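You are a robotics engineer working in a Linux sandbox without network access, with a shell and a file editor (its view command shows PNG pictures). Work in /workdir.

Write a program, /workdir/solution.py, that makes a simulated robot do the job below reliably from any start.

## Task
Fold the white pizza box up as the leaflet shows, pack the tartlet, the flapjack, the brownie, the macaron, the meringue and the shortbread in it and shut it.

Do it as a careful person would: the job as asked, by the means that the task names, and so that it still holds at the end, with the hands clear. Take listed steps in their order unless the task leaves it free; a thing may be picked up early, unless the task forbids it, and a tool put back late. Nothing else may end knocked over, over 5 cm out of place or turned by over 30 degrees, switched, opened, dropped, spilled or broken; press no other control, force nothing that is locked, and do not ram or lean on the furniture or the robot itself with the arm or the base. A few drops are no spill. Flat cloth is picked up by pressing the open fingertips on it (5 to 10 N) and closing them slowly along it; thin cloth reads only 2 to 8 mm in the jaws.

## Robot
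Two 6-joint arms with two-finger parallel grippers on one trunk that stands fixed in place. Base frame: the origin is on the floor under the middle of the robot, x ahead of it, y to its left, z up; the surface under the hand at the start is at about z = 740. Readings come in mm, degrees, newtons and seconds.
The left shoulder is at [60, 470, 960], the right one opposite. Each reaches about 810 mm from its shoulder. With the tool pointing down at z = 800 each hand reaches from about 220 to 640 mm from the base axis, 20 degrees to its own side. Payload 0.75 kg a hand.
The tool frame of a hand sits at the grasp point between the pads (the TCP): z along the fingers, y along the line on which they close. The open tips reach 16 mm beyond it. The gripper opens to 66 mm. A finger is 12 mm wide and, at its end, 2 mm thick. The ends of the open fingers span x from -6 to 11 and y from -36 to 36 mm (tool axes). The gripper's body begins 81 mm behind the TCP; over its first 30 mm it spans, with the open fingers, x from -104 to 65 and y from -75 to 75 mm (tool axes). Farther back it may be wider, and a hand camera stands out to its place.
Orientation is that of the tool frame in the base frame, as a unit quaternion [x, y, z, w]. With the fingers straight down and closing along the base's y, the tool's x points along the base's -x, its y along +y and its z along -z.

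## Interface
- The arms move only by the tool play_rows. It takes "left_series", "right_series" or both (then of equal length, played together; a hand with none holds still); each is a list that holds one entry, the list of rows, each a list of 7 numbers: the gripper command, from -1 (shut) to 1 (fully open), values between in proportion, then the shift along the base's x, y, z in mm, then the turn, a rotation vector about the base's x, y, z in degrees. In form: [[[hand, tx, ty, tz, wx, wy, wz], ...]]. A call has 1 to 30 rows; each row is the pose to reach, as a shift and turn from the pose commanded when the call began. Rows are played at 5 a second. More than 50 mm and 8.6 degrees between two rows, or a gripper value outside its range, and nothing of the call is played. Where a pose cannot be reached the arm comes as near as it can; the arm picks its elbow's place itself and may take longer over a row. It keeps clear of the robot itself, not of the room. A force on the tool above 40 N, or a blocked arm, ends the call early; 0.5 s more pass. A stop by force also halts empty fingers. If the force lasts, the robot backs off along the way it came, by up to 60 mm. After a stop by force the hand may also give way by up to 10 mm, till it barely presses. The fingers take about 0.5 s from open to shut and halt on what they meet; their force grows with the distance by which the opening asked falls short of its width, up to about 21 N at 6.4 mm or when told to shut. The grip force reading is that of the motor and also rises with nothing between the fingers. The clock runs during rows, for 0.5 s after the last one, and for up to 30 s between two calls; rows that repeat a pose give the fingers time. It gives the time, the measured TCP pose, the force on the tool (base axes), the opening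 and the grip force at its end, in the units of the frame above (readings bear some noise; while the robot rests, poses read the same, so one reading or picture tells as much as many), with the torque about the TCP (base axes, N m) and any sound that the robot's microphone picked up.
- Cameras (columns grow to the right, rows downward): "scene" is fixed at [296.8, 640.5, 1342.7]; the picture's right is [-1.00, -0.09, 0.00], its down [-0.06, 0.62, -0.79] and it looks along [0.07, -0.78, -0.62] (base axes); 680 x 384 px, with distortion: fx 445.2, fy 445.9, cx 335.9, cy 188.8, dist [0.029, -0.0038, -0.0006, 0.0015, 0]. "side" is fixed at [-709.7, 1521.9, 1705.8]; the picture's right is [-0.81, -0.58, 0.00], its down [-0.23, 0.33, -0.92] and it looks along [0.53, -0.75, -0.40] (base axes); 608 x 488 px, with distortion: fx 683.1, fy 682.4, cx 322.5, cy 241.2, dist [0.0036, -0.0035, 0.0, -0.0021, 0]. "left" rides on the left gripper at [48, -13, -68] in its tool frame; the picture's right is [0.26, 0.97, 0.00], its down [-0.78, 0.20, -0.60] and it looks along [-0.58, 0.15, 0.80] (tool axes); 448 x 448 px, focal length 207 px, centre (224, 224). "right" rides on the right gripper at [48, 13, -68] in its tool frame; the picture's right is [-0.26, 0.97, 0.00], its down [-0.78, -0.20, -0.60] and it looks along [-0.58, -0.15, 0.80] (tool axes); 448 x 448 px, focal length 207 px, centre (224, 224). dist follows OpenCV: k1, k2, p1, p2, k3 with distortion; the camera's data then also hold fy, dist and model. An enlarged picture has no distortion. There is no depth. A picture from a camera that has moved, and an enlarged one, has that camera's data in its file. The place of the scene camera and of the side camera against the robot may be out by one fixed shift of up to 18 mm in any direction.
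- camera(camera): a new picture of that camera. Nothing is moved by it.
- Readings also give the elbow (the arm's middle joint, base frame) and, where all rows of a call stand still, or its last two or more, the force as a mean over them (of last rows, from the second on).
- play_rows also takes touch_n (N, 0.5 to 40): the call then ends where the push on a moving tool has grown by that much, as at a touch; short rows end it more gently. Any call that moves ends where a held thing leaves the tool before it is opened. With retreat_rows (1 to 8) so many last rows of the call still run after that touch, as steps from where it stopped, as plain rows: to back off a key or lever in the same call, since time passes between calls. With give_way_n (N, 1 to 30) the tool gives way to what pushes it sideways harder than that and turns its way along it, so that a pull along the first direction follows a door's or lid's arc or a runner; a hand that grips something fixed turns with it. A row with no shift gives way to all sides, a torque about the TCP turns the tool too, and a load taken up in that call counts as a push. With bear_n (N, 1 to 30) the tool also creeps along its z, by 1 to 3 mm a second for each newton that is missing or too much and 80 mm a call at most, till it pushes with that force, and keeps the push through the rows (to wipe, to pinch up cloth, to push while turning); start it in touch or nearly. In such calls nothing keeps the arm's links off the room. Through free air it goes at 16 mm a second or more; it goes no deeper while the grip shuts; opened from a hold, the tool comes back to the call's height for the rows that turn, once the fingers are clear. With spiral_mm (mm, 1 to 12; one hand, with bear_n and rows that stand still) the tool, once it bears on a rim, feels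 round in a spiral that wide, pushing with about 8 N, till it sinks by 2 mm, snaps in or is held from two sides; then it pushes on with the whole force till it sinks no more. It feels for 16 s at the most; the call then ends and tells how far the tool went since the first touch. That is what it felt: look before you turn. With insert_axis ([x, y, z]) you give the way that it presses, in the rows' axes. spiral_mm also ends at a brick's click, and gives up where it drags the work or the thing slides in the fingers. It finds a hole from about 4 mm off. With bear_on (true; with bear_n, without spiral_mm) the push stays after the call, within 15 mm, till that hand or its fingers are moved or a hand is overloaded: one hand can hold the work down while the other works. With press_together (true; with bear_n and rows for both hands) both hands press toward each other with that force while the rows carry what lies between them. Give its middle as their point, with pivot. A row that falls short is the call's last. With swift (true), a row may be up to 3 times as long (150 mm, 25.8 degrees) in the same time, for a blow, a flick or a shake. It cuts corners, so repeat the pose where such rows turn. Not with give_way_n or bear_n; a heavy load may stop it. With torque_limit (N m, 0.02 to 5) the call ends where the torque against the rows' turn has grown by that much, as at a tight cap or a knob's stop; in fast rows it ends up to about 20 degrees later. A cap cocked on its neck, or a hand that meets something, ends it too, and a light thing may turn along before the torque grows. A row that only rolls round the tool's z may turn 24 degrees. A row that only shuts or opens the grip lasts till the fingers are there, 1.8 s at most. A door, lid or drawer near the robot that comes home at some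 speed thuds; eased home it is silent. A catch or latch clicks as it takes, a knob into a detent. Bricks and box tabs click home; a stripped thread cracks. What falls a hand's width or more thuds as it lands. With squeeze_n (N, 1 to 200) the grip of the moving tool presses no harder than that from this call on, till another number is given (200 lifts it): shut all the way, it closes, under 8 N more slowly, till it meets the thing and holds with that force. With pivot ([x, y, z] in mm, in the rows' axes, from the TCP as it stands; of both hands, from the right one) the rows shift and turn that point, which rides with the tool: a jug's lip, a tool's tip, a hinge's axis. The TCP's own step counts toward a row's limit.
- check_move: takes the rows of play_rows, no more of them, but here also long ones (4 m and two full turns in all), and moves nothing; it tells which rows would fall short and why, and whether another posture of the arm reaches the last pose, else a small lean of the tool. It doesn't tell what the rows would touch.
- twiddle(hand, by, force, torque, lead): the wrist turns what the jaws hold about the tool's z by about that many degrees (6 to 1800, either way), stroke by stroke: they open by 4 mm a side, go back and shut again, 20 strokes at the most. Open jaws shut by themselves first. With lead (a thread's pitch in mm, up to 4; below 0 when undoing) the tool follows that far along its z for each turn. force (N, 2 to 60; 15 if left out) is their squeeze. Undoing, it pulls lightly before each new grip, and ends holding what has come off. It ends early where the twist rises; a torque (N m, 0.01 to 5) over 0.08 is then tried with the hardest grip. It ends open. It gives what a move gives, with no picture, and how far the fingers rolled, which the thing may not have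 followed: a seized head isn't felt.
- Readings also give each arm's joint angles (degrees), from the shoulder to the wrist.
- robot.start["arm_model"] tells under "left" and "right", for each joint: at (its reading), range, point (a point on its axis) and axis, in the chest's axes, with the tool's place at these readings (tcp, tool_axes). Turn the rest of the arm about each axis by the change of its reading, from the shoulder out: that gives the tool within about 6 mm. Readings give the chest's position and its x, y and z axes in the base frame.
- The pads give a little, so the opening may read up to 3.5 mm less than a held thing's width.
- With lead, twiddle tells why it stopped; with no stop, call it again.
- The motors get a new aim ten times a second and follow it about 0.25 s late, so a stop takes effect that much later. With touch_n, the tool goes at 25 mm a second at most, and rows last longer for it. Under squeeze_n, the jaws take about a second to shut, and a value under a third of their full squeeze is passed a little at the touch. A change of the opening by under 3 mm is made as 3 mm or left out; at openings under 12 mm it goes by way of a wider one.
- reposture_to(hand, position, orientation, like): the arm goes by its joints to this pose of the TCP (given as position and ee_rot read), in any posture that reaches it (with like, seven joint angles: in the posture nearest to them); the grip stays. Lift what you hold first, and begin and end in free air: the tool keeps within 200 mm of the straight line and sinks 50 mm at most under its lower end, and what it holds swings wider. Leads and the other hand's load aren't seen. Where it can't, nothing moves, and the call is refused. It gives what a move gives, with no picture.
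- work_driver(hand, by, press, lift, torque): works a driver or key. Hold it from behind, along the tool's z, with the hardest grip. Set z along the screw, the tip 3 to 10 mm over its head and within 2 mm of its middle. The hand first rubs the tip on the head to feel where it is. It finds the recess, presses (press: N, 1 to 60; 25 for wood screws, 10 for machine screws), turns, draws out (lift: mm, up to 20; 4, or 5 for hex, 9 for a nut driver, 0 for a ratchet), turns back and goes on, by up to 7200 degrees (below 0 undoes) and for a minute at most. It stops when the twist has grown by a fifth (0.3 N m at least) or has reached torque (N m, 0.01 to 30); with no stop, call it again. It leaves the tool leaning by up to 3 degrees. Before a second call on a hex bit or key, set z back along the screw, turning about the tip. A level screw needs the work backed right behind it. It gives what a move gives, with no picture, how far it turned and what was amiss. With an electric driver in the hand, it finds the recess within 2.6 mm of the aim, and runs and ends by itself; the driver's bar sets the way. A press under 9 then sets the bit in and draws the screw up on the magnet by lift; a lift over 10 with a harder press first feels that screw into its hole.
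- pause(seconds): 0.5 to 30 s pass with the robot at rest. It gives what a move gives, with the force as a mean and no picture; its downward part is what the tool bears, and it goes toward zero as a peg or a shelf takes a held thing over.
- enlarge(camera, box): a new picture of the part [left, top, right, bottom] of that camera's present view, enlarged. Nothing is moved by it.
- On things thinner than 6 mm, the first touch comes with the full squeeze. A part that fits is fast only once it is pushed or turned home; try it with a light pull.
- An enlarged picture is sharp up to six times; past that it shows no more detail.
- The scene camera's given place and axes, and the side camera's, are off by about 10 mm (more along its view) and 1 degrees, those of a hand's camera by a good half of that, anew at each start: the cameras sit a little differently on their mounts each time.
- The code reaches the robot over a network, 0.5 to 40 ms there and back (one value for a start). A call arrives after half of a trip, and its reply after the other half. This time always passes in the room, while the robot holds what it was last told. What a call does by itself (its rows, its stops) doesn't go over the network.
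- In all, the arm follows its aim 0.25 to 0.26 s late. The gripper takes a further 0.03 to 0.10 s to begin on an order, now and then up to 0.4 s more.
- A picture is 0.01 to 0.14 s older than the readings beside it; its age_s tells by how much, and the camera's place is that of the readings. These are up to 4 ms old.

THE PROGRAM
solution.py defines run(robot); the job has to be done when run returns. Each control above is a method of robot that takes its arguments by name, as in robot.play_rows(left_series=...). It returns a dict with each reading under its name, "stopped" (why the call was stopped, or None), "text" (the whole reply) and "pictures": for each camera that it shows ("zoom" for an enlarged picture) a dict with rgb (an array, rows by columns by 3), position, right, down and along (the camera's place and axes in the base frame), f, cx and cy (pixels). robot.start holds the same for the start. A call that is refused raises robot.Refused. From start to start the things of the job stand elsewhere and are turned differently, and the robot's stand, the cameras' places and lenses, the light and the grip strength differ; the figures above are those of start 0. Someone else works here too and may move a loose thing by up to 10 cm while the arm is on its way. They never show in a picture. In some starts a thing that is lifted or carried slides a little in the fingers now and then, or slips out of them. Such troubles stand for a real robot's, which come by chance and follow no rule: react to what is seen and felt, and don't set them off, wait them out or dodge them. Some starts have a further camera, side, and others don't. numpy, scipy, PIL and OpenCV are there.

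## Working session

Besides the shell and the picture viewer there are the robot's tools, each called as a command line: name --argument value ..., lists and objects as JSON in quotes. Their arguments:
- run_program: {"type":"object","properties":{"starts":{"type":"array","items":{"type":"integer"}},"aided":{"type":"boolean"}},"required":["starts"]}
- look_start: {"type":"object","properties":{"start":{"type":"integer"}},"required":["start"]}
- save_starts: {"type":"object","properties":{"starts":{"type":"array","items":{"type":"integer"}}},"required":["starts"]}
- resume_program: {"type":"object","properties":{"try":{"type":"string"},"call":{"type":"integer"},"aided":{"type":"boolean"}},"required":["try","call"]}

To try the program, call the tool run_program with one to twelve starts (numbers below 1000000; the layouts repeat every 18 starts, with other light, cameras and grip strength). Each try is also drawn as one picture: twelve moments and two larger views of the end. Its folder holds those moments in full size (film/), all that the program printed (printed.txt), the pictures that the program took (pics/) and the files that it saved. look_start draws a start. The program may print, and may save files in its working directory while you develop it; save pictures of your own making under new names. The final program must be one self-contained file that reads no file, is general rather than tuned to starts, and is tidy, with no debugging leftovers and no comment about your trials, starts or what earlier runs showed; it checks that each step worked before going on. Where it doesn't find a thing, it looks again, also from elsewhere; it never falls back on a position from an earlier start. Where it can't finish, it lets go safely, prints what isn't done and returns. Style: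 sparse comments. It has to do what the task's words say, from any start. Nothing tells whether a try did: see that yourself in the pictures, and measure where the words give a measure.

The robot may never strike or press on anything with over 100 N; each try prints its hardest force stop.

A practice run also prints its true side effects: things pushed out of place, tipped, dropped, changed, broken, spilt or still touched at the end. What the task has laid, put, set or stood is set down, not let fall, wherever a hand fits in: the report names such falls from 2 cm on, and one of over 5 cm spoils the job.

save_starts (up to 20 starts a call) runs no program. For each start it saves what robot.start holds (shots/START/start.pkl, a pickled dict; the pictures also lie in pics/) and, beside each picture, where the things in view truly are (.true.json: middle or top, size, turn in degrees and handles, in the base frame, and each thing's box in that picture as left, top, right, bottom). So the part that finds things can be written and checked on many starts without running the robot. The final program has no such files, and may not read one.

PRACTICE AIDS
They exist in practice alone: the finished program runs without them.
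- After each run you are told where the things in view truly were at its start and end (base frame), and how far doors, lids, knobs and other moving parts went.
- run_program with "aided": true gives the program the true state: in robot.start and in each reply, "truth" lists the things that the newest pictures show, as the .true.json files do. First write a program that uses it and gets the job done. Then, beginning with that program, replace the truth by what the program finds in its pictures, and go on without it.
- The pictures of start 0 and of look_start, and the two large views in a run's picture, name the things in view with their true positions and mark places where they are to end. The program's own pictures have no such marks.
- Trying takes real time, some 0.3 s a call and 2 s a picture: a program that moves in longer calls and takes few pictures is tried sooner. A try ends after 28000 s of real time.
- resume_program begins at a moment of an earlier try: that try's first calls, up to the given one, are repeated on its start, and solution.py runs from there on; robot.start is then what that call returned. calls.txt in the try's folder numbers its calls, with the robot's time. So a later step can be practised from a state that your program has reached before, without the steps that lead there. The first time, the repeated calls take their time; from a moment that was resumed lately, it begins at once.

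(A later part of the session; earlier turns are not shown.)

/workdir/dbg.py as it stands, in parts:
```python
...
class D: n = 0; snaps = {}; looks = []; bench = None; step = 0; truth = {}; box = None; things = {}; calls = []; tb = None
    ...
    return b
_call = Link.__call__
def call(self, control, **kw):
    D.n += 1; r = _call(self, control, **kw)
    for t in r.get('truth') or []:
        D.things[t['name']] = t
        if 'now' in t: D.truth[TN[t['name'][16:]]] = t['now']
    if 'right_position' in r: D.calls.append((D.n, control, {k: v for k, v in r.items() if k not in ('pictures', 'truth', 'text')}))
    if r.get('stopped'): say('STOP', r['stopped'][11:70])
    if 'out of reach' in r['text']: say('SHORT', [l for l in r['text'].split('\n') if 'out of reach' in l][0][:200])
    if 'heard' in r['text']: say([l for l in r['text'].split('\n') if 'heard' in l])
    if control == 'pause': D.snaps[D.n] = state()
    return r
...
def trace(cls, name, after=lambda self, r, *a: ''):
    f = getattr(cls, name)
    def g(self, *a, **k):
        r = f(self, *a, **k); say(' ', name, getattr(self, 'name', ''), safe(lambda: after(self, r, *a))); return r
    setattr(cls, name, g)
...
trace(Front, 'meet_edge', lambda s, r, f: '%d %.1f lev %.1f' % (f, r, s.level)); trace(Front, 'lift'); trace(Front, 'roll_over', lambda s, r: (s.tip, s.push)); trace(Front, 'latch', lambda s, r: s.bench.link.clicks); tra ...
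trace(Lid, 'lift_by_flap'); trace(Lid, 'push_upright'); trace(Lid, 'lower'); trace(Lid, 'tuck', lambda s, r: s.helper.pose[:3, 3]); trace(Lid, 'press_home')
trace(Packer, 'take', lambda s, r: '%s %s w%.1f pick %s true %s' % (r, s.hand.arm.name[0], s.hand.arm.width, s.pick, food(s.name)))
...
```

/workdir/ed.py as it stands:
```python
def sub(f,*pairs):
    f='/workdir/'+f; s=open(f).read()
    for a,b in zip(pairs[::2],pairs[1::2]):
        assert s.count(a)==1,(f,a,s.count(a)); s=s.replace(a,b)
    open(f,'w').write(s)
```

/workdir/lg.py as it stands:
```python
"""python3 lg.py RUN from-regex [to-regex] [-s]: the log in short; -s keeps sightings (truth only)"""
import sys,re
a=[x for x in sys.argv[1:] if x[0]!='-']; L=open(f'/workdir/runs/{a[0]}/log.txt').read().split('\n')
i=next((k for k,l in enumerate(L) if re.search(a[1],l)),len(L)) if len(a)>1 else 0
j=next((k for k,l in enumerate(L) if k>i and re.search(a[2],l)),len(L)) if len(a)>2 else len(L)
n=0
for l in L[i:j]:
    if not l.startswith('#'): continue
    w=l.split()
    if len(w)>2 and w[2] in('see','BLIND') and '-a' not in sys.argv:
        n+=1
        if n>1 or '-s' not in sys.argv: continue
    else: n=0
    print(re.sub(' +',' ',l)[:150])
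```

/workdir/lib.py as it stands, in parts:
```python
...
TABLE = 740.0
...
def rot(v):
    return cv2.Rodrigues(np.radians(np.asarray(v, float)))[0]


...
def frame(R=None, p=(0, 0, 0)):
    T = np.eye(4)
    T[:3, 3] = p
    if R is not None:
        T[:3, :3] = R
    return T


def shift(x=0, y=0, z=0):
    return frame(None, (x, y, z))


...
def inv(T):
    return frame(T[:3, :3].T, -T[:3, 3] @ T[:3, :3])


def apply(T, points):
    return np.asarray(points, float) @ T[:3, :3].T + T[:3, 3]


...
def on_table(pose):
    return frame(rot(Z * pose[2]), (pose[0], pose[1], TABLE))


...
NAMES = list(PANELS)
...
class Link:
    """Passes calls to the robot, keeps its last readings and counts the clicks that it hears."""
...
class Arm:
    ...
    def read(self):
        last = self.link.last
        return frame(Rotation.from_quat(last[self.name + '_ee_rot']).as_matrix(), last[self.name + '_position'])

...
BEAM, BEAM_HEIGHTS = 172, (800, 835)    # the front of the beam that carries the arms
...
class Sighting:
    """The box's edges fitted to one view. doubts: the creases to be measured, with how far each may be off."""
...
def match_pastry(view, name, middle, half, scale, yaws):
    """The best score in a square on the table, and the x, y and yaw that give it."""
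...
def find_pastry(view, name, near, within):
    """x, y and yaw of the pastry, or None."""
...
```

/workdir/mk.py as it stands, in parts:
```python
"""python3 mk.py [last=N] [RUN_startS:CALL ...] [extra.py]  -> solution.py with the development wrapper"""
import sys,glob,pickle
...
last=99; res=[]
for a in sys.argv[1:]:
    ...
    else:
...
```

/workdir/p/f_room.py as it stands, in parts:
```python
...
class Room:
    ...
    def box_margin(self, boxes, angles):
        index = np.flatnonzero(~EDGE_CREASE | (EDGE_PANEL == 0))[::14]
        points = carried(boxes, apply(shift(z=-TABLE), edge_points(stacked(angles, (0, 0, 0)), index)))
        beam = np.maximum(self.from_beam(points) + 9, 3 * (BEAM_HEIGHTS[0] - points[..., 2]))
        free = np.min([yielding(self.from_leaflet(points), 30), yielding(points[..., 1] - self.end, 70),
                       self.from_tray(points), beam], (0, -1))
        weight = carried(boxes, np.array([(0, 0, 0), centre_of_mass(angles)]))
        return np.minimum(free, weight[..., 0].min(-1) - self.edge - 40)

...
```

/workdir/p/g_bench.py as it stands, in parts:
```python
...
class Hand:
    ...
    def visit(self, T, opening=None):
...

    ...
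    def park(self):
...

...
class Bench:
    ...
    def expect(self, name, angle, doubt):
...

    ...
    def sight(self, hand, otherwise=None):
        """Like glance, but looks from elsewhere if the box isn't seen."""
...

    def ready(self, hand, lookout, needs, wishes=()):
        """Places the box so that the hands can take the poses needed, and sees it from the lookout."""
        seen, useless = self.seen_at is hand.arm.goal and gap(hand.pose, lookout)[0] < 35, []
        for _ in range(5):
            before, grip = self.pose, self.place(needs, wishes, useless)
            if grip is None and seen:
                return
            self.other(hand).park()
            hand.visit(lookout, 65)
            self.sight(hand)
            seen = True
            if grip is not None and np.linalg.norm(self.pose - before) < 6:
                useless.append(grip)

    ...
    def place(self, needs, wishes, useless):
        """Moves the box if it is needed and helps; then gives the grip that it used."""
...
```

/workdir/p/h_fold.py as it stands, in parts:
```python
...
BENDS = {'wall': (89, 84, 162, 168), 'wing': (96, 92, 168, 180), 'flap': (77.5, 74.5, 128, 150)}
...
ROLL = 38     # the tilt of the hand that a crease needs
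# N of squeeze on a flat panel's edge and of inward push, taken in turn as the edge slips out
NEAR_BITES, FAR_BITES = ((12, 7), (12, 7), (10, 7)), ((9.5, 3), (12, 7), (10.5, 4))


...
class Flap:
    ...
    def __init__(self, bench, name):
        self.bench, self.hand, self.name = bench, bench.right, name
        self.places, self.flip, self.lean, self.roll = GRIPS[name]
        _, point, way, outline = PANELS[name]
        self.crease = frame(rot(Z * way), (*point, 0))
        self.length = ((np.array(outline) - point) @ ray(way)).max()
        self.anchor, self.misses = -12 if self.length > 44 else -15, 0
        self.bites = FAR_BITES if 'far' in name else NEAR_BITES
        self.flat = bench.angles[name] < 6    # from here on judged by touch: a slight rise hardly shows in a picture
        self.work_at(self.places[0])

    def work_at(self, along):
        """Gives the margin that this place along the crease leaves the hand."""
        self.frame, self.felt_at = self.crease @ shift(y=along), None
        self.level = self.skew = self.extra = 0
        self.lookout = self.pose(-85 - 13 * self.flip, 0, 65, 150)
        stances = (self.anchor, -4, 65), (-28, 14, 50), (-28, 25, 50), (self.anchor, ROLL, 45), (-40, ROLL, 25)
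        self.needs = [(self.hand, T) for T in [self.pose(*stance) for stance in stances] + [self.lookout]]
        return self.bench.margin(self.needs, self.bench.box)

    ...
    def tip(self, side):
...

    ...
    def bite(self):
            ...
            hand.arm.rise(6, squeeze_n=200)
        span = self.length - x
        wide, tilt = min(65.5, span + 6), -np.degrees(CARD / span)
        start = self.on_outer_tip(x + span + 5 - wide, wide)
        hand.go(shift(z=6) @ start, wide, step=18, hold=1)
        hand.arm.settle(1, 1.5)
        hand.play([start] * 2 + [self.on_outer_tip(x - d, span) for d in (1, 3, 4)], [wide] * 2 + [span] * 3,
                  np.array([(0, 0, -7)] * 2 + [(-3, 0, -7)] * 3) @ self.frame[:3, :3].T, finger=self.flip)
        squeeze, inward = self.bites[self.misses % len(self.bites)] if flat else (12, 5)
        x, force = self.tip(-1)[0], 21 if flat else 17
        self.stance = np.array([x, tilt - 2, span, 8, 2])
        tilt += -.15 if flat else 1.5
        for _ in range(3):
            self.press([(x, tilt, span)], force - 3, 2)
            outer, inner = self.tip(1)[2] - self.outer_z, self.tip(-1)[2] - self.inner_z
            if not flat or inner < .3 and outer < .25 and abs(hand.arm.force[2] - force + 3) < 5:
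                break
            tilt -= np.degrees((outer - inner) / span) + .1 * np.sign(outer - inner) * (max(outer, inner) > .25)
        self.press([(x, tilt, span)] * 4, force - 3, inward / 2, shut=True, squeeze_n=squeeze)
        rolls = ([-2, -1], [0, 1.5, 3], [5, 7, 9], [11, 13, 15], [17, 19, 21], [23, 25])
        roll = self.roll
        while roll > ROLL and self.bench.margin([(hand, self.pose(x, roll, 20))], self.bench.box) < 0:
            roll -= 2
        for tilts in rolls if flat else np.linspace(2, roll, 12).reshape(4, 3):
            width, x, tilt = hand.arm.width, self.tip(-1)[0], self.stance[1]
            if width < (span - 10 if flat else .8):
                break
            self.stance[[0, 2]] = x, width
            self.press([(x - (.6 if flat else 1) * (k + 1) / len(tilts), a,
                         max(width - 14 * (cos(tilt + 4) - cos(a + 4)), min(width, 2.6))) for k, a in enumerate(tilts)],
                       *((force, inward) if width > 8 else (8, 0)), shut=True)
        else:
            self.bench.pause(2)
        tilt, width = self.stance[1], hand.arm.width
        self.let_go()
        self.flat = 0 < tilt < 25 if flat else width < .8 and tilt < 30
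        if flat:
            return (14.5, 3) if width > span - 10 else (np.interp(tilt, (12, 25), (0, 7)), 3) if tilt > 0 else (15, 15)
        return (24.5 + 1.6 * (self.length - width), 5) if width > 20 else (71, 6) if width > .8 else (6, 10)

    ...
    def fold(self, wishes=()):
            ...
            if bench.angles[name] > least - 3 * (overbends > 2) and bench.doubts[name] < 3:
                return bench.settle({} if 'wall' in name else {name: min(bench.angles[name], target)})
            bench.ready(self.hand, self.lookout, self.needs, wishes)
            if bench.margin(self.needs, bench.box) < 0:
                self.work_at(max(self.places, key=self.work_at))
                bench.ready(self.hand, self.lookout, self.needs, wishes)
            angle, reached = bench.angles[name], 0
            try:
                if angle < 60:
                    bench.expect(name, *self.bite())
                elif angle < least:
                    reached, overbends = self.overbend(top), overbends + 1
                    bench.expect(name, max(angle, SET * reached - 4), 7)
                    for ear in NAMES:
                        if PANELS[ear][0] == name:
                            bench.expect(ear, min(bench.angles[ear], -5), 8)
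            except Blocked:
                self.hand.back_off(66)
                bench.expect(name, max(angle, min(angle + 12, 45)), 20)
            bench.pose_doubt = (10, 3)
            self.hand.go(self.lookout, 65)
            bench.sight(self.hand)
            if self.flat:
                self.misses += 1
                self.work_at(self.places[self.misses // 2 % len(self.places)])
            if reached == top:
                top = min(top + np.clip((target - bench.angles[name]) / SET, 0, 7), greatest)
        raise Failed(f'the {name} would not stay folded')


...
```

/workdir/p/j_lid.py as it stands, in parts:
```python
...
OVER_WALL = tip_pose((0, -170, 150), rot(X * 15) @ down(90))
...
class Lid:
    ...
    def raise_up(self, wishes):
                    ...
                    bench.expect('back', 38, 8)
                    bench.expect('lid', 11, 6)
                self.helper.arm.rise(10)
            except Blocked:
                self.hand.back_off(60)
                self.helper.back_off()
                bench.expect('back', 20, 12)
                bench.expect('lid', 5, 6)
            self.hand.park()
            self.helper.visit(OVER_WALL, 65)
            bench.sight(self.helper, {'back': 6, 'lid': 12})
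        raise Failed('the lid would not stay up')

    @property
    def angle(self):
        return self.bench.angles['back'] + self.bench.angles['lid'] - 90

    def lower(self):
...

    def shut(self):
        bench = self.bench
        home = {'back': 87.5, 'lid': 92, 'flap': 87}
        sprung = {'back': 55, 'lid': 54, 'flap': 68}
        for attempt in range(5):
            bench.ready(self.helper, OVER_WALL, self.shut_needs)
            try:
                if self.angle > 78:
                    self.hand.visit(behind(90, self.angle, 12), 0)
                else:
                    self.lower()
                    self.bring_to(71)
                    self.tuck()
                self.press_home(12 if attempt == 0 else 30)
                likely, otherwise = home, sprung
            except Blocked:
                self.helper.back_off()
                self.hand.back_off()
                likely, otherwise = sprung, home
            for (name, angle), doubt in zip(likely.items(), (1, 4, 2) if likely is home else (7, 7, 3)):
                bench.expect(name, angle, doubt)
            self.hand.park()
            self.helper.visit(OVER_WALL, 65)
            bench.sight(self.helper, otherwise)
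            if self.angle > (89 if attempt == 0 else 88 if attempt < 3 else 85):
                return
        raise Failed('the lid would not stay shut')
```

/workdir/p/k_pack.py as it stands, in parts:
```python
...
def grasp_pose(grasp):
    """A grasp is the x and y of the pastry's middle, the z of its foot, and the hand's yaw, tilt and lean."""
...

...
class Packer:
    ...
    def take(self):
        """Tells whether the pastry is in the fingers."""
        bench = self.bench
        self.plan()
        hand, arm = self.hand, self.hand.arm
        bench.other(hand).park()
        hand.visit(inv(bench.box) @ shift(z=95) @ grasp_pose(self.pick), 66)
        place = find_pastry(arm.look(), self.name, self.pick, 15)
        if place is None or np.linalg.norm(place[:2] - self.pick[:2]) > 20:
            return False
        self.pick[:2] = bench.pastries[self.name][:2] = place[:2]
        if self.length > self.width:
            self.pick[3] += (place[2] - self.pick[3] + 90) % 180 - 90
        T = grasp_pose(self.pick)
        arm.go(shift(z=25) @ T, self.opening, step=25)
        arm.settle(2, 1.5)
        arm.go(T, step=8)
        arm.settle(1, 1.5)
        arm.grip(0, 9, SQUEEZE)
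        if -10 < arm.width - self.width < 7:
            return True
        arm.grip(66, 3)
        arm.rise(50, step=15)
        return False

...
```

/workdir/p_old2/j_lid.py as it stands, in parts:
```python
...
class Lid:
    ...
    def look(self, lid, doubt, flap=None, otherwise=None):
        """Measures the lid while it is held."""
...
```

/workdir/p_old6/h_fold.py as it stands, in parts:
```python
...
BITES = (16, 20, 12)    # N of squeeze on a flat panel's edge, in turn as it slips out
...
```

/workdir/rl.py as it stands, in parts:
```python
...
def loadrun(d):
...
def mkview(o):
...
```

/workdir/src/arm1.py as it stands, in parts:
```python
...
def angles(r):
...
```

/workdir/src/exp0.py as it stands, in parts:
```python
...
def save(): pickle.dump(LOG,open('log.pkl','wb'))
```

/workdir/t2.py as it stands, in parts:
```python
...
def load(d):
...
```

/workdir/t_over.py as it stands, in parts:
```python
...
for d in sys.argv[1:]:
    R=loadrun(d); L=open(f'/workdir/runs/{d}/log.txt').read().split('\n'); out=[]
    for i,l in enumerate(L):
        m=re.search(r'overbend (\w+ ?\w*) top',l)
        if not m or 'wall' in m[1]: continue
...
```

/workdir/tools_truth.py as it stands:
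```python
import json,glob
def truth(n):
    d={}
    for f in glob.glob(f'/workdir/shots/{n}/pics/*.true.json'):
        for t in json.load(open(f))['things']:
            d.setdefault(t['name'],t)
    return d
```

```bash
cd /workdir && python3 lg.py 104_start147 '== pack' -a | cut -c1-230 | grep -v BLIND; python3 tp.py 104_start147; for s in 153 160; do grep -B2 -A3 STOP runs/104_start$s/log.txt | cut -c1-150; done
```

```text
#815 1184s == pack the pastries 21:21
#816 1188s MOVE [383. -97. 191.] -> [372. -48. 180.] [360. 0. 168.] grip [103. -55. 30.]
#829 1212s see l 359 -4 167 d4 0.79/173* back 40(38) lid 9(11)?
#832 1217s take tartlet False l w65.1 pick [676.2 139.2 744. -30. 35. 0. ] true [670. 144. 753. 84.]
#835 1219s locate tartlet [677. 137.5 0. ]
#838 1222s take tartlet False l w65.1 pick [677. 137.5 744. -30. 35. 0. ] true [670. 144. 753. 84.]
#841 1224s locate tartlet [677.8 137.2 0. ]
#844 1227s take tartlet False l w65.1 pick [677.8 137.2 744. -15. 35. -10. ] true [670. 144. 753. 84.]
#847 1230s locate tartlet [677.5 137.5 0. ]
#850 1232s take tartlet False l w65.1 pick [677.5 137.5 744. -30. 35. 0. ] true [670. 144. 753. 84.]
#853 1235s locate tartlet [677.2 136.8 0. ]
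#856 1238s take tartlet False l w65.1 pick [677.2 136.8 744. -15. 35. -10. ] true [670. 144. 753. 84.]
#859 1240s locate tartlet [677. 137.5 0. ]
#868 1252s take tartlet True l w46.9 pick [685.2 136.8 744. -30. 35. 0. ] true [671. 148. 753. 84.]
#872 1259s see l 356 4 168 d8 0.84/68 lid 8(11)
#877 1266s set_down tartlet put [398.2 -46.7 742.8 -72.7 35. 0. ]
#886 1278s take flapjack True l w31.4 pick [701. 219. 744. -11. 30. 0.] true [684. 226. 753. 169.]
#897 1294s set_down flapjack put [ 323.3 -51.4 742.8 -102.7 30. 0. ]
#906 1307s take brownie True l w37.8 pick [591. 154.5 744. -17. 10. 0. ] true [588. 158. 754. 73.]
#916 1321s set_down brownie put [ 326.5 58.6 742.8 -102.7 10. 0. ]
#925 1333s take macaron True l w41.6 pick [603. 236. 744. -30. 5. 0.] true [599. 240. 755. 87.]
#936 1348s set_down macaron put [ 413.7 35.9 742.8 -102.7 5. 0. ]
#945 1360s take meringue True l w42.5 pick [505. 168. 744. -30. 0. 0.] true [502. 171. 755. 173.]
#955 1374s set_down meringue put [ 309.5 10.1 742.8 -102.7 0. 0. ]
#963 1385s take shortbread True l w25.7 pick [519. 251. 744. -13. 0. 0.] true [515. 254. 752. 166.]
#974 1402s set_down shortbread put [ 370. 5.8 742.8 -102.7 0. 0. ]
#980 1407s check_packed {'sh': ([-9, -12, -270], [-1.0, 3.0, 20.0, 77.0]), 'ta': ([-45, 26, -167], [-2.0, 4.0, 12.0, 41.0]), 'fl': ([21, 42, -92], [-1
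#980 1407s == shut the lid 21:27
#984 1411s see l 360 -5 167 d2 0.79/161*
#997 1433s lower 
#1000 1436s see l 360 -3 167 d2 0.94/171 lid 66(66)
#1003 1439s see l 360 -3 167 d0 0.95/170 lid 72(71)
#1015 1453s tuck [ 0.1 -150. 94.3]
#1021 1471s press_home 
#1025 1476s see l 359 -8 167 d5 0.84/165* lid 91(94)
#1033 1518s press_home 
#1037 1522s see l 359 -8 167 d0 0.87/138* lid 91(94)
#1039 1526s end {'nwa': 89.6, 'nfea': 89.6, 'front': 89.5, 'rim': 81.0, 'nbea': 89.4, 'inner': 98.1, 'back': 87.5, 'fwa': 89.6, 'lid': 94.4, 'nwi': 94
147 box err [-0. -3.] ta -43,25,12/-36 fl 22,42,12/-0 br 46,-56,13/-0 ma -43,-53,13/28 me 53,-6,13/24 sh -8,-12,20/-0
#570 819s see r 352 -156 180 d6 0.87/154 fwi -0(0)
#575 824s   feel far wing level 1.8 skew 0.2
#586 836s STOP row 3 (right hand): the force on the tool passed its limit 
#593 843s see r 332 -155 178 d21 0.86/166 fwi 13(1)?
#596 845s see r 332 -155 178 d0 0.89/184 fwi 4(1)
#600 850s   feel far wing level 1.8 skew 0.3
--
#841 1200s == raise the back wall and the lid 21:21
#845 1205s see r 388 -156 191 d2 0.85/57
#850 1211s STOP row 3 (left hand): the force on the tool passed its limit a
#861 1224s see l 388 -158 191 d3 0.67/179* back 5(-0)? lid 4(0)?
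#865 1232s see r 387 -156 191 d2 0.71/68* back 2(0) lid -3(-0) fbea 86(85)
#876 1252s see r 387 -153 191 d3 0.79/74* back -4(0) lid 4(-0)? fbea 103(101)
#150 196s   overbend near wall top 162 162
#153 199s see r 401 -232 181 d1 0.80/109* nwa 83(84) nfea -2(-3) nbea -5(-3)?
#159 208s STOP row 3 (right hand): the held thing left the tool; the comma
#164 220s   overbend near wall top 168 168
#167 222s see r 410 -231 180 d9 0.70/112* nwa 87(87) nfea -8(-9) nbea -5(-9)?
#167 222s MOVE [ 410. -231.  180.] -> [ 370. -235.  180.] [ 330. -240.  180.] grip [  0.  -10.    2.8]
--
#545 780s   latch  0
#549 785s see l 339 -152 162 d3 0.82/64* nwa 89(89) fwa 87(88) front 90(90) rim 79(70)? inner 110(109)? nfea 86(90) ffea 85(90)
#559 799s STOP row 8 (left hand): the force on the tool passed its limit a
#570 811s see l 341 -156 161 d5 0.88/100* nwa 88(87) fwa 87(87) front 43(41) rim 36(45)? inner 75(65)? nfea 89(84)? ffea 87(83)?
#570 811s MOVE [ 341. -156.  161.] -> [ 341. -153.  162.] [ 340. -150.  162.] grip [-103.    0.   30.]
#583 830s see l 345 -154 161 d7 0.84/132 front 44(41) rim 30(45) inner 80(65) nfea 89(84)? ffea 87(83)?
```

```bash
cd /workdir && cat > t_tart.py <<'E'
from rl import *
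R=loadrun('104_start147'); ims=[]
for n in (832,838,844,862):
    o=R[min(R,key=lambda k:abs(k-n))]; v=mkview(o); near=o.rest['pastries']['tartlet']
    s,*r=match_pastry(v,'tartlet',near[:2],60,2.5,[0]); print(o.n,near,s,r,match_pastry(v,'tartlet',r[:2],60,1,[0]),o.things['tartlet']['centre'])
    ims.append(np.uint8(v.rgb*(1-.4*v.hidden[...,None])))
Image.fromarray(np.hstack(ims[::3]+ims[2:3])).save('v/m.png')
E
python3 t_tart.py; python3 ft.py 104_start148 796 806 'near wing'; grep -n 'overbend near wing' runs/104_start146/log.txt
```

```text
832 [676.2 139.2   0. ] 0.5784117 [np.float64(690.0), np.float64(133.0), 0] (np.float32(0.58653057), np.float64(689.5), np.float64(135.5), 0) [670.0, 144.0, 753.0]
838 [677.  137.5   0. ] 0.56927836 [np.float64(690.75), np.float64(136.25), 0] (np.float32(0.5983069), np.float64(689.25), np.float64(135.75), 0) [670.0, 144.0, 753.0]
844 [677.8 137.2   0. ] 0.48718345 [np.float64(694.0), np.float64(136.0), 0] (np.float32(0.5395838), np.float64(691.5), np.float64(136.5), 0) [670.0, 144.0, 753.0]
862 [677.  137.5   0. ] 0.70965517 [np.float64(685.75), np.float64(136.25), 0] (np.float32(0.7114943), np.float64(685.25), np.float64(136.75), 0) [670.0, 144.0, 753.0]
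796 in -29.8 43.3  out 31.9 59.2  y -2 w 63.7 tilt 14.4 lean -0.1 F [-1.  0.  1.] grip 0
797 in -29.4 9.2  out 32.1 25.8  y -2 w 63.7 tilt 15.1 lean -0.3 F [-1.  1.  0.] grip 0
798 in -30.0 9.0  out 31.5 25.4  y -1 w 63.7 tilt 14.9 lean -0.1 F [-1. -1. -1.] grip 0
799 in -26.8 3.2  out 33.8 19.8  y 0 w 62.9 tilt 15.3 lean -0.0 F [-1. -0. 23.] grip 0
800 in -23.3 4.2  out 10.5 31.0  y 0 w 43.2 tilt 38.5 lean -0.1 F [ 5.  1. 24.] grip 0
801 in -19.8 4.2  out -0.6 19.7  y 0 w 24.6 tilt 38.8 lean -0.2 F [ 9. -0. 22.] grip 0
802 in -19.1 3.4  out -4.4 7.7  y 1 w 15.3 tilt 16.0 lean 0.0 F [ 7.  1. 26.] grip 0
804 in -23.7 3.9  out 36.7 26.0  y 1 w 64.3 tilt 20.1 lean -0.2 F [-1.  1.  9.] grip 0
805 in -24.7 10.8  out 36.5 32.8  y 1 w 65.0 tilt 19.8 lean -0.0 F [-1. -1. -2.] grip 0
806 in -24.2 66.2  out 38.7 82.8  y 0 w 65.0 tilt 14.8 lean -0.2 F [-3.  0. -0.] grip 0
110:#797 1150s   overbend near wing top 168 168
```

View /workdir/v/m.png

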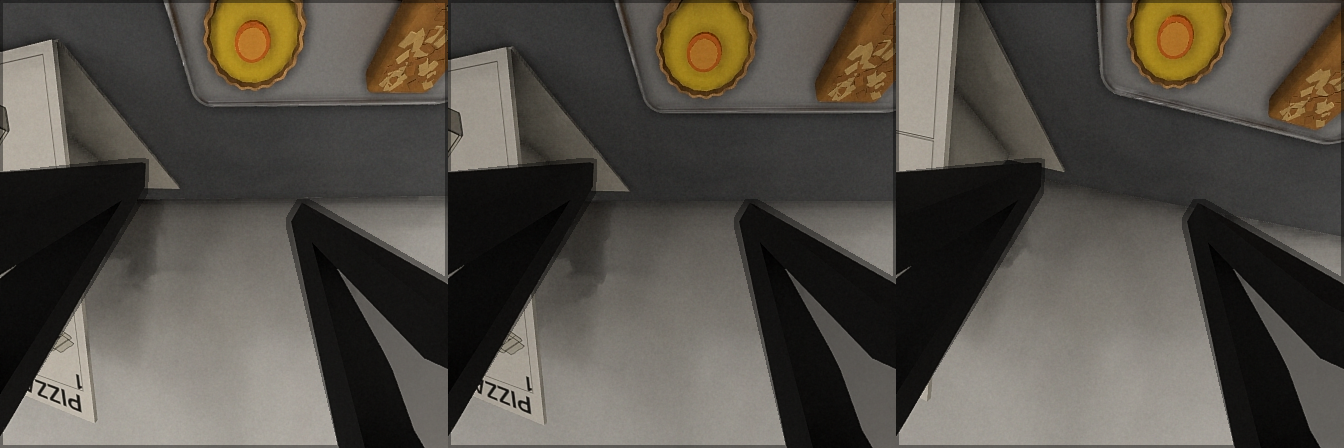

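```bash
cd /workdir && cp -r p p_old7 && python3 - <<'E'
from ed import sub
sub('p/h_fold.py',
"""# N of squeeze on a flat panel's edge and of inward push, taken in turn as the edge slips out
NEAR_BITES, FAR_BITES = ((12, 7), (12, 7), (10, 7)), ((9.5, 3), (12, 7), (10.5, 4))
""",
"""BITES = ((21, 0), (27, 0), (27, 3), (27, -3), (24, 0))    # push and yaw at a flat panel, in turn as its edge slips out
""",
"""        self.bites = FAR_BITES if 'far' in name else NEAR_BITES
        self.flat = bench.angles[name] < 6    # from here on judged by touch: a slight rise hardly shows in a picture
""",
"""        self.flat = bench.angles[name] < 6    # from here on judged by touch: a slight rise hardly shows in a picture
        self.creased = False
""",
"""        self.frame, self.felt_at = self.crease @ shift(y=along), None
""",
"""        self.push, yaw = BITES[self.misses % len(BITES)]
        self.frame, self.felt_at = self.crease @ frame(rot(Z * yaw), (0, along, 0)), None
""",
"""        squeeze, inward = self.bites[self.misses % len(self.bites)] if flat else (12, 5)
        x, force = self.tip(-1)[0], 21 if flat else 17
""",
"""        force, inward = (self.push, 3.5 if 'far' in self.name else 7) if flat else (17, 5)
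        x, squeeze = self.tip(-1)[0], .4 * force + inward / 2 if flat else 12
""",
"""        rolls = ([-2, -1], [0, 1.5, 3], [5, 7, 9], [11, 13, 15], [17, 19, 21], [23, 25])
""",
"""        rolls = [np.linspace(a, b, 9)[1:] for a, b in ((-3, -1), (-1, 3), (3, 9), (9, 15), (15, 21), (21, 25))]
""",
"""        self.flat = 0 < tilt < 25 if flat else width < .8 and tilt < 30
""",
"""        self.flat = 0 < tilt < 25 if flat else width < .8 and tilt < 30
        self.creased = not flat and .8 < width < 6
""",
"""                if angle < 60:
""",
"""                if angle < (56 if self.creased else 68):
""",
"""            bench.sight(self.hand)
            if self.flat:
""",
"""            bench.sight(self.hand)
            if reached and angle < target - 14 < bench.angles[name]:
                bench.check_moved(self.hand, name, angle, target - 14)
            if self.flat:
""")
sub('p/g_bench.py',
"""    def ready(self, hand, lookout, needs, wishes=()):
""",
"""    def check_moved(self, hand, name, old, least):
        \"\"\"A panel seen edge-on fits many angles, so this makes sure that its edges have left their old place.\"\"\"
        sighting, k = Sighting(hand.arm.look(), self.pose, {**self.angles, name: old}, {name: 5}, (2, 1)), NAMES.index(name)
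        if sighting.angles[name] < least - 4 and sighting.fits[k] > .7 * sighting.seen[k] + 1:
            self.angles[name] = sighting.angles[name]

    def ready(self, hand, lookout, needs, wishes=()):
""")
sub('p/f_room.py',"3 * (BEAM_HEIGHTS[0] - points[..., 2]))","3 * (TABLE + 25 - points[..., 2]))")
sub('p/k_pack.py',"hand.visit(inv(bench.box) @ shift(z=95) @ grasp_pose(self.pick), 66)","hand.visit(inv(bench.box) @ shift(z=30) @ grasp_pose(self.pick) @ shift(z=-68), 66)")
sub('p/j_lid.py',
"""    def shut(self):
""",
"""    def hides_pastries(self):
        view, places = self.helper.arm.look(), self.bench.places()
        return sum(find_pastry(view, name, places[name], 10) is not None for name in places) < 2

    def shut(self):
""",
"""            for (name, angle), doubt in zip(likely.items(), (1, 4, 2) if likely is home else (7, 7, 3)):
                bench.expect(name, angle, doubt)
            self.hand.park()
            self.helper.visit(OVER_WALL, 65)
            bench.sight(self.helper, otherwise)
            if self.angle > (89 if attempt == 0 else 88 if attempt < 3 else 85):
""",
"""            self.hand.park()
            self.helper.visit(OVER_WALL, 65)
            if not self.hides_pastries():
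                likely, otherwise = sprung, None
            for (name, angle), doubt in zip(likely.items(), (1, 4, 2) if likely is home else (7, 7, 5)):
                bench.expect(name, angle, doubt)
            bench.sight(self.helper, otherwise)
            if self.angle > (89 if attempt == 0 else 88 if attempt < 3 else 85):
""")
E
cat > t_chk.py <<'E'
from rl import *
import re
for d in sys.argv[1:]:
    R=loadrun(d); L=open(f'/workdir/runs/{d}/log.txt').read().split('\n'); out=[]
    for i,l in enumerate(L):
        m=re.search(r'overbend (\w+ ?\w*) top',l)
        if m:
            name=m[1]; j=i+1
            while ' see ' not in L[j]: j+=1
            n=int(L[j].split()[0][1:]); o=R[min(R,key=lambda k:abs(k-n))]; v=mkview(o); ks=sorted(R); nxt=R[ks[ks.index(o.n)+1]]
            prev=R[max(k for k in R if k<o.n)]; old=prev.truth[name]; target=BENDS[name.split()[-1]][0]
            if not old<target-14: continue
            pose=np.array(list(map(float,L[j].split()[4:7]))); r=o.rest
            s=Sighting(v,pose,{**r['angles'],name:old},{name:5},(2,1)); k=NAMES.index(name)
            out.append('%s %.0f>%.0f %.0f:%.0f/%.0f%s'%(name[:7],old,o.truth[name],s.angles[name],s.fits[k],s.seen[k],' STAYED'*int(s.angles[name]<target-18 and s.fits[k]>.7*s.seen[k]+1)))
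    o=R[max(R)]; v=mkview(o); r=o.rest; box=on_table(r['pose'])
    out.append('seen %s'%[n[:2] for n,own in r['packed'].items() if find_pastry(v,n,np.r_[apply(box,(*own[:2],0))[:2],0],10) is not None])
    print(d[-3:],' | '.join(out),flush=True)
E
python3 mk.py; python3 -c "import off"; python3 t_chk.py 104_start148 104_start110 104_start153 104_start146 104_start150 > /tmp/a.txt 2>&1 & sleep 3; python3 t_chk.py 104_start151 104_start155 104_start158 104_start160 104_start147 > /tmp/b.txt 2>&1; wait; cat /tmp/a.txt /tmp/b.txt
```

```text
148 near wa 74>86 84:11/12 | far wal 73>83 83:20/20 | far win 76>100 76:1/20 | near wi 58>63 66:13/15 STAYED | seen ['sh', 'ta', 'fl', 'me']
110 near wa 75>86 85:12/12 | far wal 72>84 84:20/20 | far win 73>97 73:1/21 | near wi 69>93 69:0/13 | seen []
153 near wa 74>85 84:11/13 | far wal 73>81 81:20/20 | far win 71>98 71:0/19 | near wi 76>95 76:1/16 | seen []
146 near wa 73>84 84:13/13 | far wal 74>85 84:20/20 | far win 78>99 78:0/20 | near wi 69>93 69:0/17 | seen []
150 far wal 72>84 85:20/21 | near wa 71>84 82:10/11 | far win 68>99 69:1/27 | near wi 71>93 71:0/12 | seen []
151 near wa 67>82 82:13/14 | far wal 70>83 83:19/20 | far win 80>99 81:0/19 | near wi 72>95 72:0/17 | seen []
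155 near wa 73>85 86:9/11 | far wal 73>82 81:20/20 | far win 71>100 74:2/22 | near wi 74>94 74:0/12 | seen []
158 near wa 73>83 85:8/10 | far wal 73>84 83:20/20 | far win 73>99 73:0/20 | near wi 69>95 69:0/11 | seen []
160 near wa 73>84 83:9/10 | far wal 73>84 83:20/20 | far win 75>97 75:0/20 | near wi 73>90 73:0/12 | seen []
147 near wa 73>84 84:9/9 | far wal 74>85 85:21/21 | far win 61>93 64:1/23 | near wi 73>96 73:0/10 | seen []
```

```bash
cd /workdir && (timeout 280 python3 -u dry.py 10 > /tmp/a.txt 2>&1 & sleep 3; timeout 280 python3 -u dry.py 9 3 > /tmp/b.txt 2>&1; wait); cat /tmp/a.txt; cat /tmp/b.txt | cut -c1-150
```

```text
10 [ 266.9 -232.8  172.8] foot 486.7366705737952 edge 73.50000630136088
Traceback (most recent call last):
  File "/workdir/dry.py", line 87, in <module>
    Stat.tag=step.__name__; step(b)
                            ~~~~^^^
  File "/workdir/lib.py", line 2218, in raise_sides
    fold_flaps(bench, ['near wall', 'far wall'], needs_of(Ear(bench, name) for name in EARS))
    ~~~~~~~~~~^^^^^^^^^^^^^^^^^^^^^^^^^^^^^^^^^^^^^^^^^^^^^^^^^^^^^^^^^^^^^^^^^^^^^^^^^^^^^^^
  File "/workdir/lib.py", line 2214, in fold_flaps
    flap.fold(needs_of(flaps) or wishes)
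    ~~~~~~~~~^^^^^^^^^^^^^^^^^^^^^^^^^^^
  File "/workdir/dry.py", line 70, in g
    def g(self,*a): Stat.tag=self.name; return f(self,*a)
                                               ~^^^^^^^^^
  File "/workdir/lib.py", line 1541, in fold
    bench.check_moved(self.hand, name, angle, target - 14)
    ~~~~~~~~~~~~~~~~~^^^^^^^^^^^^^^^^^^^^^^^^^^^^^^^^^^^^^
  File "/workdir/lib.py", line 1264, in check_moved
    sighting, k = Sighting(hand.arm.look(), self.pose, {**self.angles, name: old}, {name: 5}, (2, 1)), NAMES.index(name)
                  ~~~~~~~~^^^^^^^^^^^^^^^^^^^^^^^^^^^^^^^^^^^^^^^^^^^^^^^^^^^^^^^^^^^^^^^^^^^^^^^^^^^
  File "/workdir/lib.py", line 668, in __init__
    self.camera = view.pose
                  ^^^^^^^^^
AttributeError: 'NoneType' object has no attribute 'pose'
9 [ 437.7 -297.7  193.8] foot 641.4334800001767 edge 257.5
Traceback (most recent call last):
  File "/workdir/dry.py", line 87, in <module>
    Stat.tag=step.__name__; step(b)
                            ~~~~^^^
  File "/workdir/lib.py", line 2218, in raise_sides
    fold_flaps(bench, ['near wall', 'far wall'], needs_of(Ear(bench, name) for name in EARS))
    ~~~~~~~~~~^^^^^^^^^^^^^^^^^^^^^^^^^^^^^^^^^^^^^^^^^^^^^^^^^^^^^^^^^^^^^^^^^^^^^^^^^^^^^^^
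  File "/workdir/lib.py", line 2214, in fold_flaps
    flap.fold(needs_of(flaps) or wishes)
    ~~~~~~~~~^^^^^^^^^^^^^^^^^^^^^^^^^^^
  File "/workdir/dry.py", line 70, in g
    def g(self,*a): Stat.tag=self.name; return f(self,*a)
                                               ~^^^^^^^^^
  File "/workdir/lib.py", line 1541, in fold
    bench.check_moved(self.hand, name, angle, target - 14)
    ~~~~~~~~~~~~~~~~~^^^^^^^^^^^^^^^^^^^^^^^^^^^^^^^^^^^^^
  File "/workdir/lib.py", line 1264, in check_moved
    sighting, k = Sighting(hand.arm.look(), self.pose, {**self.angles, name: old}, {name: 5}, (2, 1)), NAMES.index(name)
                  ~~~~~~~~^^^^^^^^^^^^^^^^^^^^^^^^^^^^^^^^^^^^^^^^^^^^^^^^^^^^^^^^^^^^^^^^^^^^^^^^^^^
  File "/workdir/lib.py", line 668, in __init__
    self.camera = view.pose
                  ^^^^^^^^^
AttributeError: 'NoneType' object has no attribute 'pose'
```

```bash
cd /workdir && sed -n 40,95p dry.py | cut -c1-200
```

```text
Bench.check_packed=lambda s:None
lib.find_pastry=lambda v,name,near,w:Stat.bench.pastries[name].copy()
_take=Packer.take
def take(self): Stat.held=self.width; Stat.tag='pack'; return _take(self)
Packer.take=take
_plan=Packer.plan
def plan(self):
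    _plan(self); b=self.bench; c=Clutter(b,self.name); a=self.hand.arm
    cl=lambda g,w:c.clearance(apply(grasp_pose(g),hand_surface(w)))
    Stat.plans.append('%s%s %d/%d/%d c%d m%d >(%d,%d) %d/%d c%d m%d o%d'%(self.name[:2],'' if a.name=='left' else 'R',a.roll(grasp_pose(self.pick)),*self.pick[4:],cl(self.pick,self.opening),b.room.mar
        *apply(inv(b.box),self.put[:3])[:2].round(),wrap(self.put[3]-b.pose[2]+90),self.put[4],c.clearance(apply(grasp_pose(self.put),hand_surface(self.width+6)),0,18),b.room.margin(a,grasp_pose(self.
Packer.plan=plan
Front.tip=property(lambda s:np.array([s.stance[0]+2*(s.stance[0]==-94),s.stance[1]]))
def call(self,control,**k):
    Stat.t+=k.get('seconds',1); return self.last
Link.__call__=call
def sight(self,hand,*a,**k):
    Stat.t+=1.5; self.doubts={k:1 for k in self.doubts}; self.seen_at=hand.arm.goal; self.pose_doubt=(6,2); return True
Bench.glance=sight
_move=Bench.move_box
def move(self,grip,target): print('   ',Stat.tag,'move',self.pose.round(),'->',*np.round(target),grip[:3,3]); t=Stat.tag; Stat.tag='move'; _move(self,grip,target); Stat.tag=t
Bench.move_box=move
_ready=Bench.ready
def ready(self,hand,lookout,needs,*a,**k):
    _ready(self,hand,lookout,needs,*a,**k); m=self.margin(needs,self.box); b=self.room.box_margin(self.box,self.angles)
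    if min(m,b+5)<=ENOUGH and (Stat.tag,round(m)) not in Stat.said:
        Stat.said.add((Stat.tag,round(m))); print('   ',Stat.tag,'TIGHT',[round(self.margin([n],self.box)) for n in needs],'box %.0f'%b)
Bench.ready=ready
for cls in (Flap,Ear):
    def wrapf(f):
        def g(self,*a): Stat.tag=self.name; return f(self,*a)
        return g
    cls.fold=wrapf(cls.fold)
def setup(n):
    S=pickle.load(open(f'shots/{n}/start.pkl','rb')); b=Bench(FakeRobot(S)); b.link.last=dict(S); b.pose=TP[n].copy(); b.room=Room(b.pose); Stat.bench=b
    x=apply(b.box,EDGE_POINT)[:,0]; b.room.foot,b.room.edge=ROOM.get(n,(x.max()+25,x.min()-20)); b.room.left_end=60
    if n in ROOM2: b.room.__dict__.update(ROOM2[n])
    T=truth(n); b.pastries={k:np.r_[T[k]['centre'][:2],T[k]['yaw']] for k in PASTRIES if k in T}
    for k in PASTRIES:
        if k not in T: b.pastries[k]=np.r_[T['macaron']['centre'][:2]+np.array([-70,60]),0]; print('guess',k)
    pass; b.room.set_tray(b.pastries.values())
    Stat.t=0; Stat.near={}; Stat.plans=[]; Stat.held=2.8; Stat.worst={}; Stat.said=set(); return b
if __name__=='__main__':
    Stat.pair='pair' in sys.argv
    for n in map(int,[a for a in sys.argv[1:] if a.isdigit()]):
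        b=setup(n); t=time.time(); print(n,b.pose,'foot',b.room.foot,'edge',b.room.edge); b.left.park()
        for name,step in STEPS[1:]:
            Stat.tag=step.__name__; step(b)
        print('    sim %.0f s, cpu %.0f s'%(Stat.t,time.time()-t),{k:np.round(v).astype(int).tolist() for k,v in Stat.worst.items() if v[0]<0 or v[1]>1 or v[2]>165})
        if Stat.pair: print('    near',{k:v for k,v in Stat.near.items() if v[0]<60})
        if 'plans' in sys.argv: print('    '+' | '.join(Stat.plans))
```

```bash
cd /workdir && sed -i 's/^Bench.check_packed=lambda s:None/Bench.check_packed=lambda s:None; Bench.check_moved=lambda *a:None; Lid.hides_pastries=lambda s:True/' dry.py && (timeout 280 python3 -u dry.py 10 plans > /tmp/a.txt 2>&1 & sleep 3; timeout 280 python3 -u dry.py 9 3 > /tmp/b.txt 2>&1; wait); cat /tmp/a.txt | cut -c1-420; cat /tmp/b.txt | cut -c1-150; python3 - <<'E'
import pickle
for r in ('104_start118','104_start154'):
    sn=pickle.load(open(f'/workdir/runs/{r}/log.pkl','rb'))[0]; room=pickle.loads(sn[max(sn)])[4]; print({k:v for k,v in room.items() if k!='tray'})
E
```

```text
10 [ 266.9 -232.8  172.8] foot 486.7366705737952 edge 73.50000630136088
    near wall move [ 267. -233.  173.] -> [ 267. -280.  173.] [ 390. -280.  173.] [  0.  -10.    2.8]
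    near wall TIGHT [3, 51, 70, 72, 55, 113] box 2
    far front ear move [ 390. -280.  173.] -> [ 355. -300.  173.] [ 320. -320.  173.] [  0.  -10.    2.8]
    near back ear move [ 320. -320.  173.] -> [ 335. -330.  176.] [ 350. -340.  180.] [-103.   55.   30.]
    fold_front move [ 350. -340.  180.] -> [ 320. -295.  180.] [ 290. -250.  180.] [  0.  -10.    2.8]
    fold_front move [ 290. -250.  180.] -> [ 305. -205.  168.] [ 320. -160.  156.] [-103.    0.   30.]
    fold_front TIGHT [1, 13, 10, 7] box 5
    far wing move [ 320. -160.  156.] -> [ 340. -175.  162.] [ 360. -190.  168.] [-103.   55.   30.]
    near wing move [ 360. -190.  168.] -> [ 360. -200.  168.] [ 310. -200.  198.] [103.   0.  30.]
    raise_lid move [ 310. -200.  198.] -> [ 300. -160.  192.] [ 290. -120.  186.] [-103.   55.   30.]
    raise_lid move [ 290. -120.  186.] -> [ 295. -155.  183.] [ 300. -190.  180.] [-103.    0.   30.]
    pack TIGHT [-80, -72, -50, -6] box 12
    sim 985 s, cpu 48 s {('move', 'r'): [-18, 0, 79], ('near wall', 'r'): [-11, 0, 71], ('fold_front', 'l'): [-14, 0, 69], ('pack', 'l'): [-1, 0, 87], ('pack', 'r'): [-14, 1, 135]}
    taR -7/5/0 c21 m20 >(-48,33) -45/5 c9 m79 o25 | flR -65/20/-15 c42 m7 >(24,54) 0/20 c7 m15 o16 | br 24/15/0 c17 m95 >(36,-57) -180/15 c11 m6 o16 | ma 3/25/0 c15 m54 >(-42,-54) -180/25 c3 m0 o20 | meR 7/30/0 c39 m8 >(54,-3) 45/30 c6 m29 o7 | sh 41/30/0 c99 m50 >(-3,-24) -180/30 c1 m3 o4
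9 [ 437.7 -297.7  193.8] foot 641.4334800001767 edge 257.5
    far wall move [ 438. -298.  194.] -> [ 429. -294.  184.] [ 420. -290.  174.] [103.   0.  30.]
    near back ear move [ 420. -290.  174.] -> [ 420. -290.  174.] [103.   0.  30.]
    near back ear move [ 420. -290.  174.] -> [ 420. -290.  174.] [-103.    0.   30.]
    fold_front move [ 420. -290.  174.] -> [ 365. -270.  177.] [ 310. -250.  180.] [-103.    0.   30.]
    fold_front move [ 310. -250.  180.] -> [ 330. -205.  180.] [ 350. -160.  180.] [-103.    0.   30.]
    fold_front TIGHT [67, 50, -3, -2] box 14
    near wing move [ 350. -160.  180.] -> [ 360. -160.  186.] [ 370. -160.  192.] [-103.    0.   30.]
    pack TIGHT [-75, -76, -50, -6] box 30
    shut move [ 370. -160.  192.] -> [ 370. -165.  186.] [ 370. -170.  180.] [-103.    0.   30.]
    sim 961 s, cpu 27 s {('fold_front', 'l'): [-17, 2, 90], ('pack', 'r'): [-21, 4, 127]}
3 [ 457.2 -160.7  172. ] foot 642.2073096984144 edge 263.5
    far wall move [ 457. -161.  172.] -> [ 434. -185.  176.] [ 410. -210.  180.] [103.   0.  30.]
    near back ear move [ 410. -210.  180.] -> [ 410. -210.  180.] [103.   0.  30.]
    near back ear move [ 410. -210.  180.] -> [ 410. -210.  180.] [-103.    0.   30.]
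    fold_front move [ 410. -210.  180.] -> [ 385. -165.  171.] [ 360. -120.  162.] [-103.    0.   30.]
    flap move [ 360. -120.  162.] -> [ 370. -120.  177.] [ 380. -120.  192.] [-103.    0.   30.]
    pack move [ 380. -120.  192.] -> [370. -60. 180.] [360.   0. 168.] [103. -55.  30.]
    sim 943 s, cpu 21 s {('pack', 'r'): [-37, 11, 9]}
{'misread': {'right': array([2.0078928 , 4.        , 3.33890153]), 'left': array([4., 4., 4.])}, 'edge': np.float64(73.00481110964088), 'end': np.float64(-747.3777028810235), 'foot': np.float64(483.7426473327701), 'slant': np.float64(-0.01999999999999985), 'left_end': np.float64(-115.5), 'right_end': np.float64(-600.5), 'tray_size': array([ 89.01934052, 133.92425537])}
{'misread': {'right': array([1.61988689, 4.        , 3.90171609]), 'left': array([3.99388617, 4.        , 4.        ])}, 'edge': np.float64(74.41164599721316), 'end': np.float64(-733.547089118351), 'foot': np.float64(486.7543124118452), 'slant': np.float64(-0.01999999999999985), 'left_end': np.float64(-115.5), 'right_end': np.float64(-600.5), 'tray_size': array([ 88.7496376 , 133.07697296])}
```

```bash
cd /workdir && python3 - <<'E'
from ed import sub
sub('dbg.py',"    D.n += 1; r = _call(self, control, **kw)\n","    if time.time() - T0 > 3720: raise TimeoutError('real time is up')\n    D.n += 1; r = _call(self, control, **kw)\n",
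"_call = Link.__call__\n","_call = Link.__call__; T0 = time.time()\n",
"trace(Lid, 'lift_by_flap');","trace(Bench, 'check_moved', lambda s, r, h, n, *a: '%s %.0f' % (n, s.angles[n])); trace(Lid, 'hides_pastries', lambda s, r: r); trace(Lid, 'lift_by_flap');")
E
python3 mk.py
```

```text
(no output)
```

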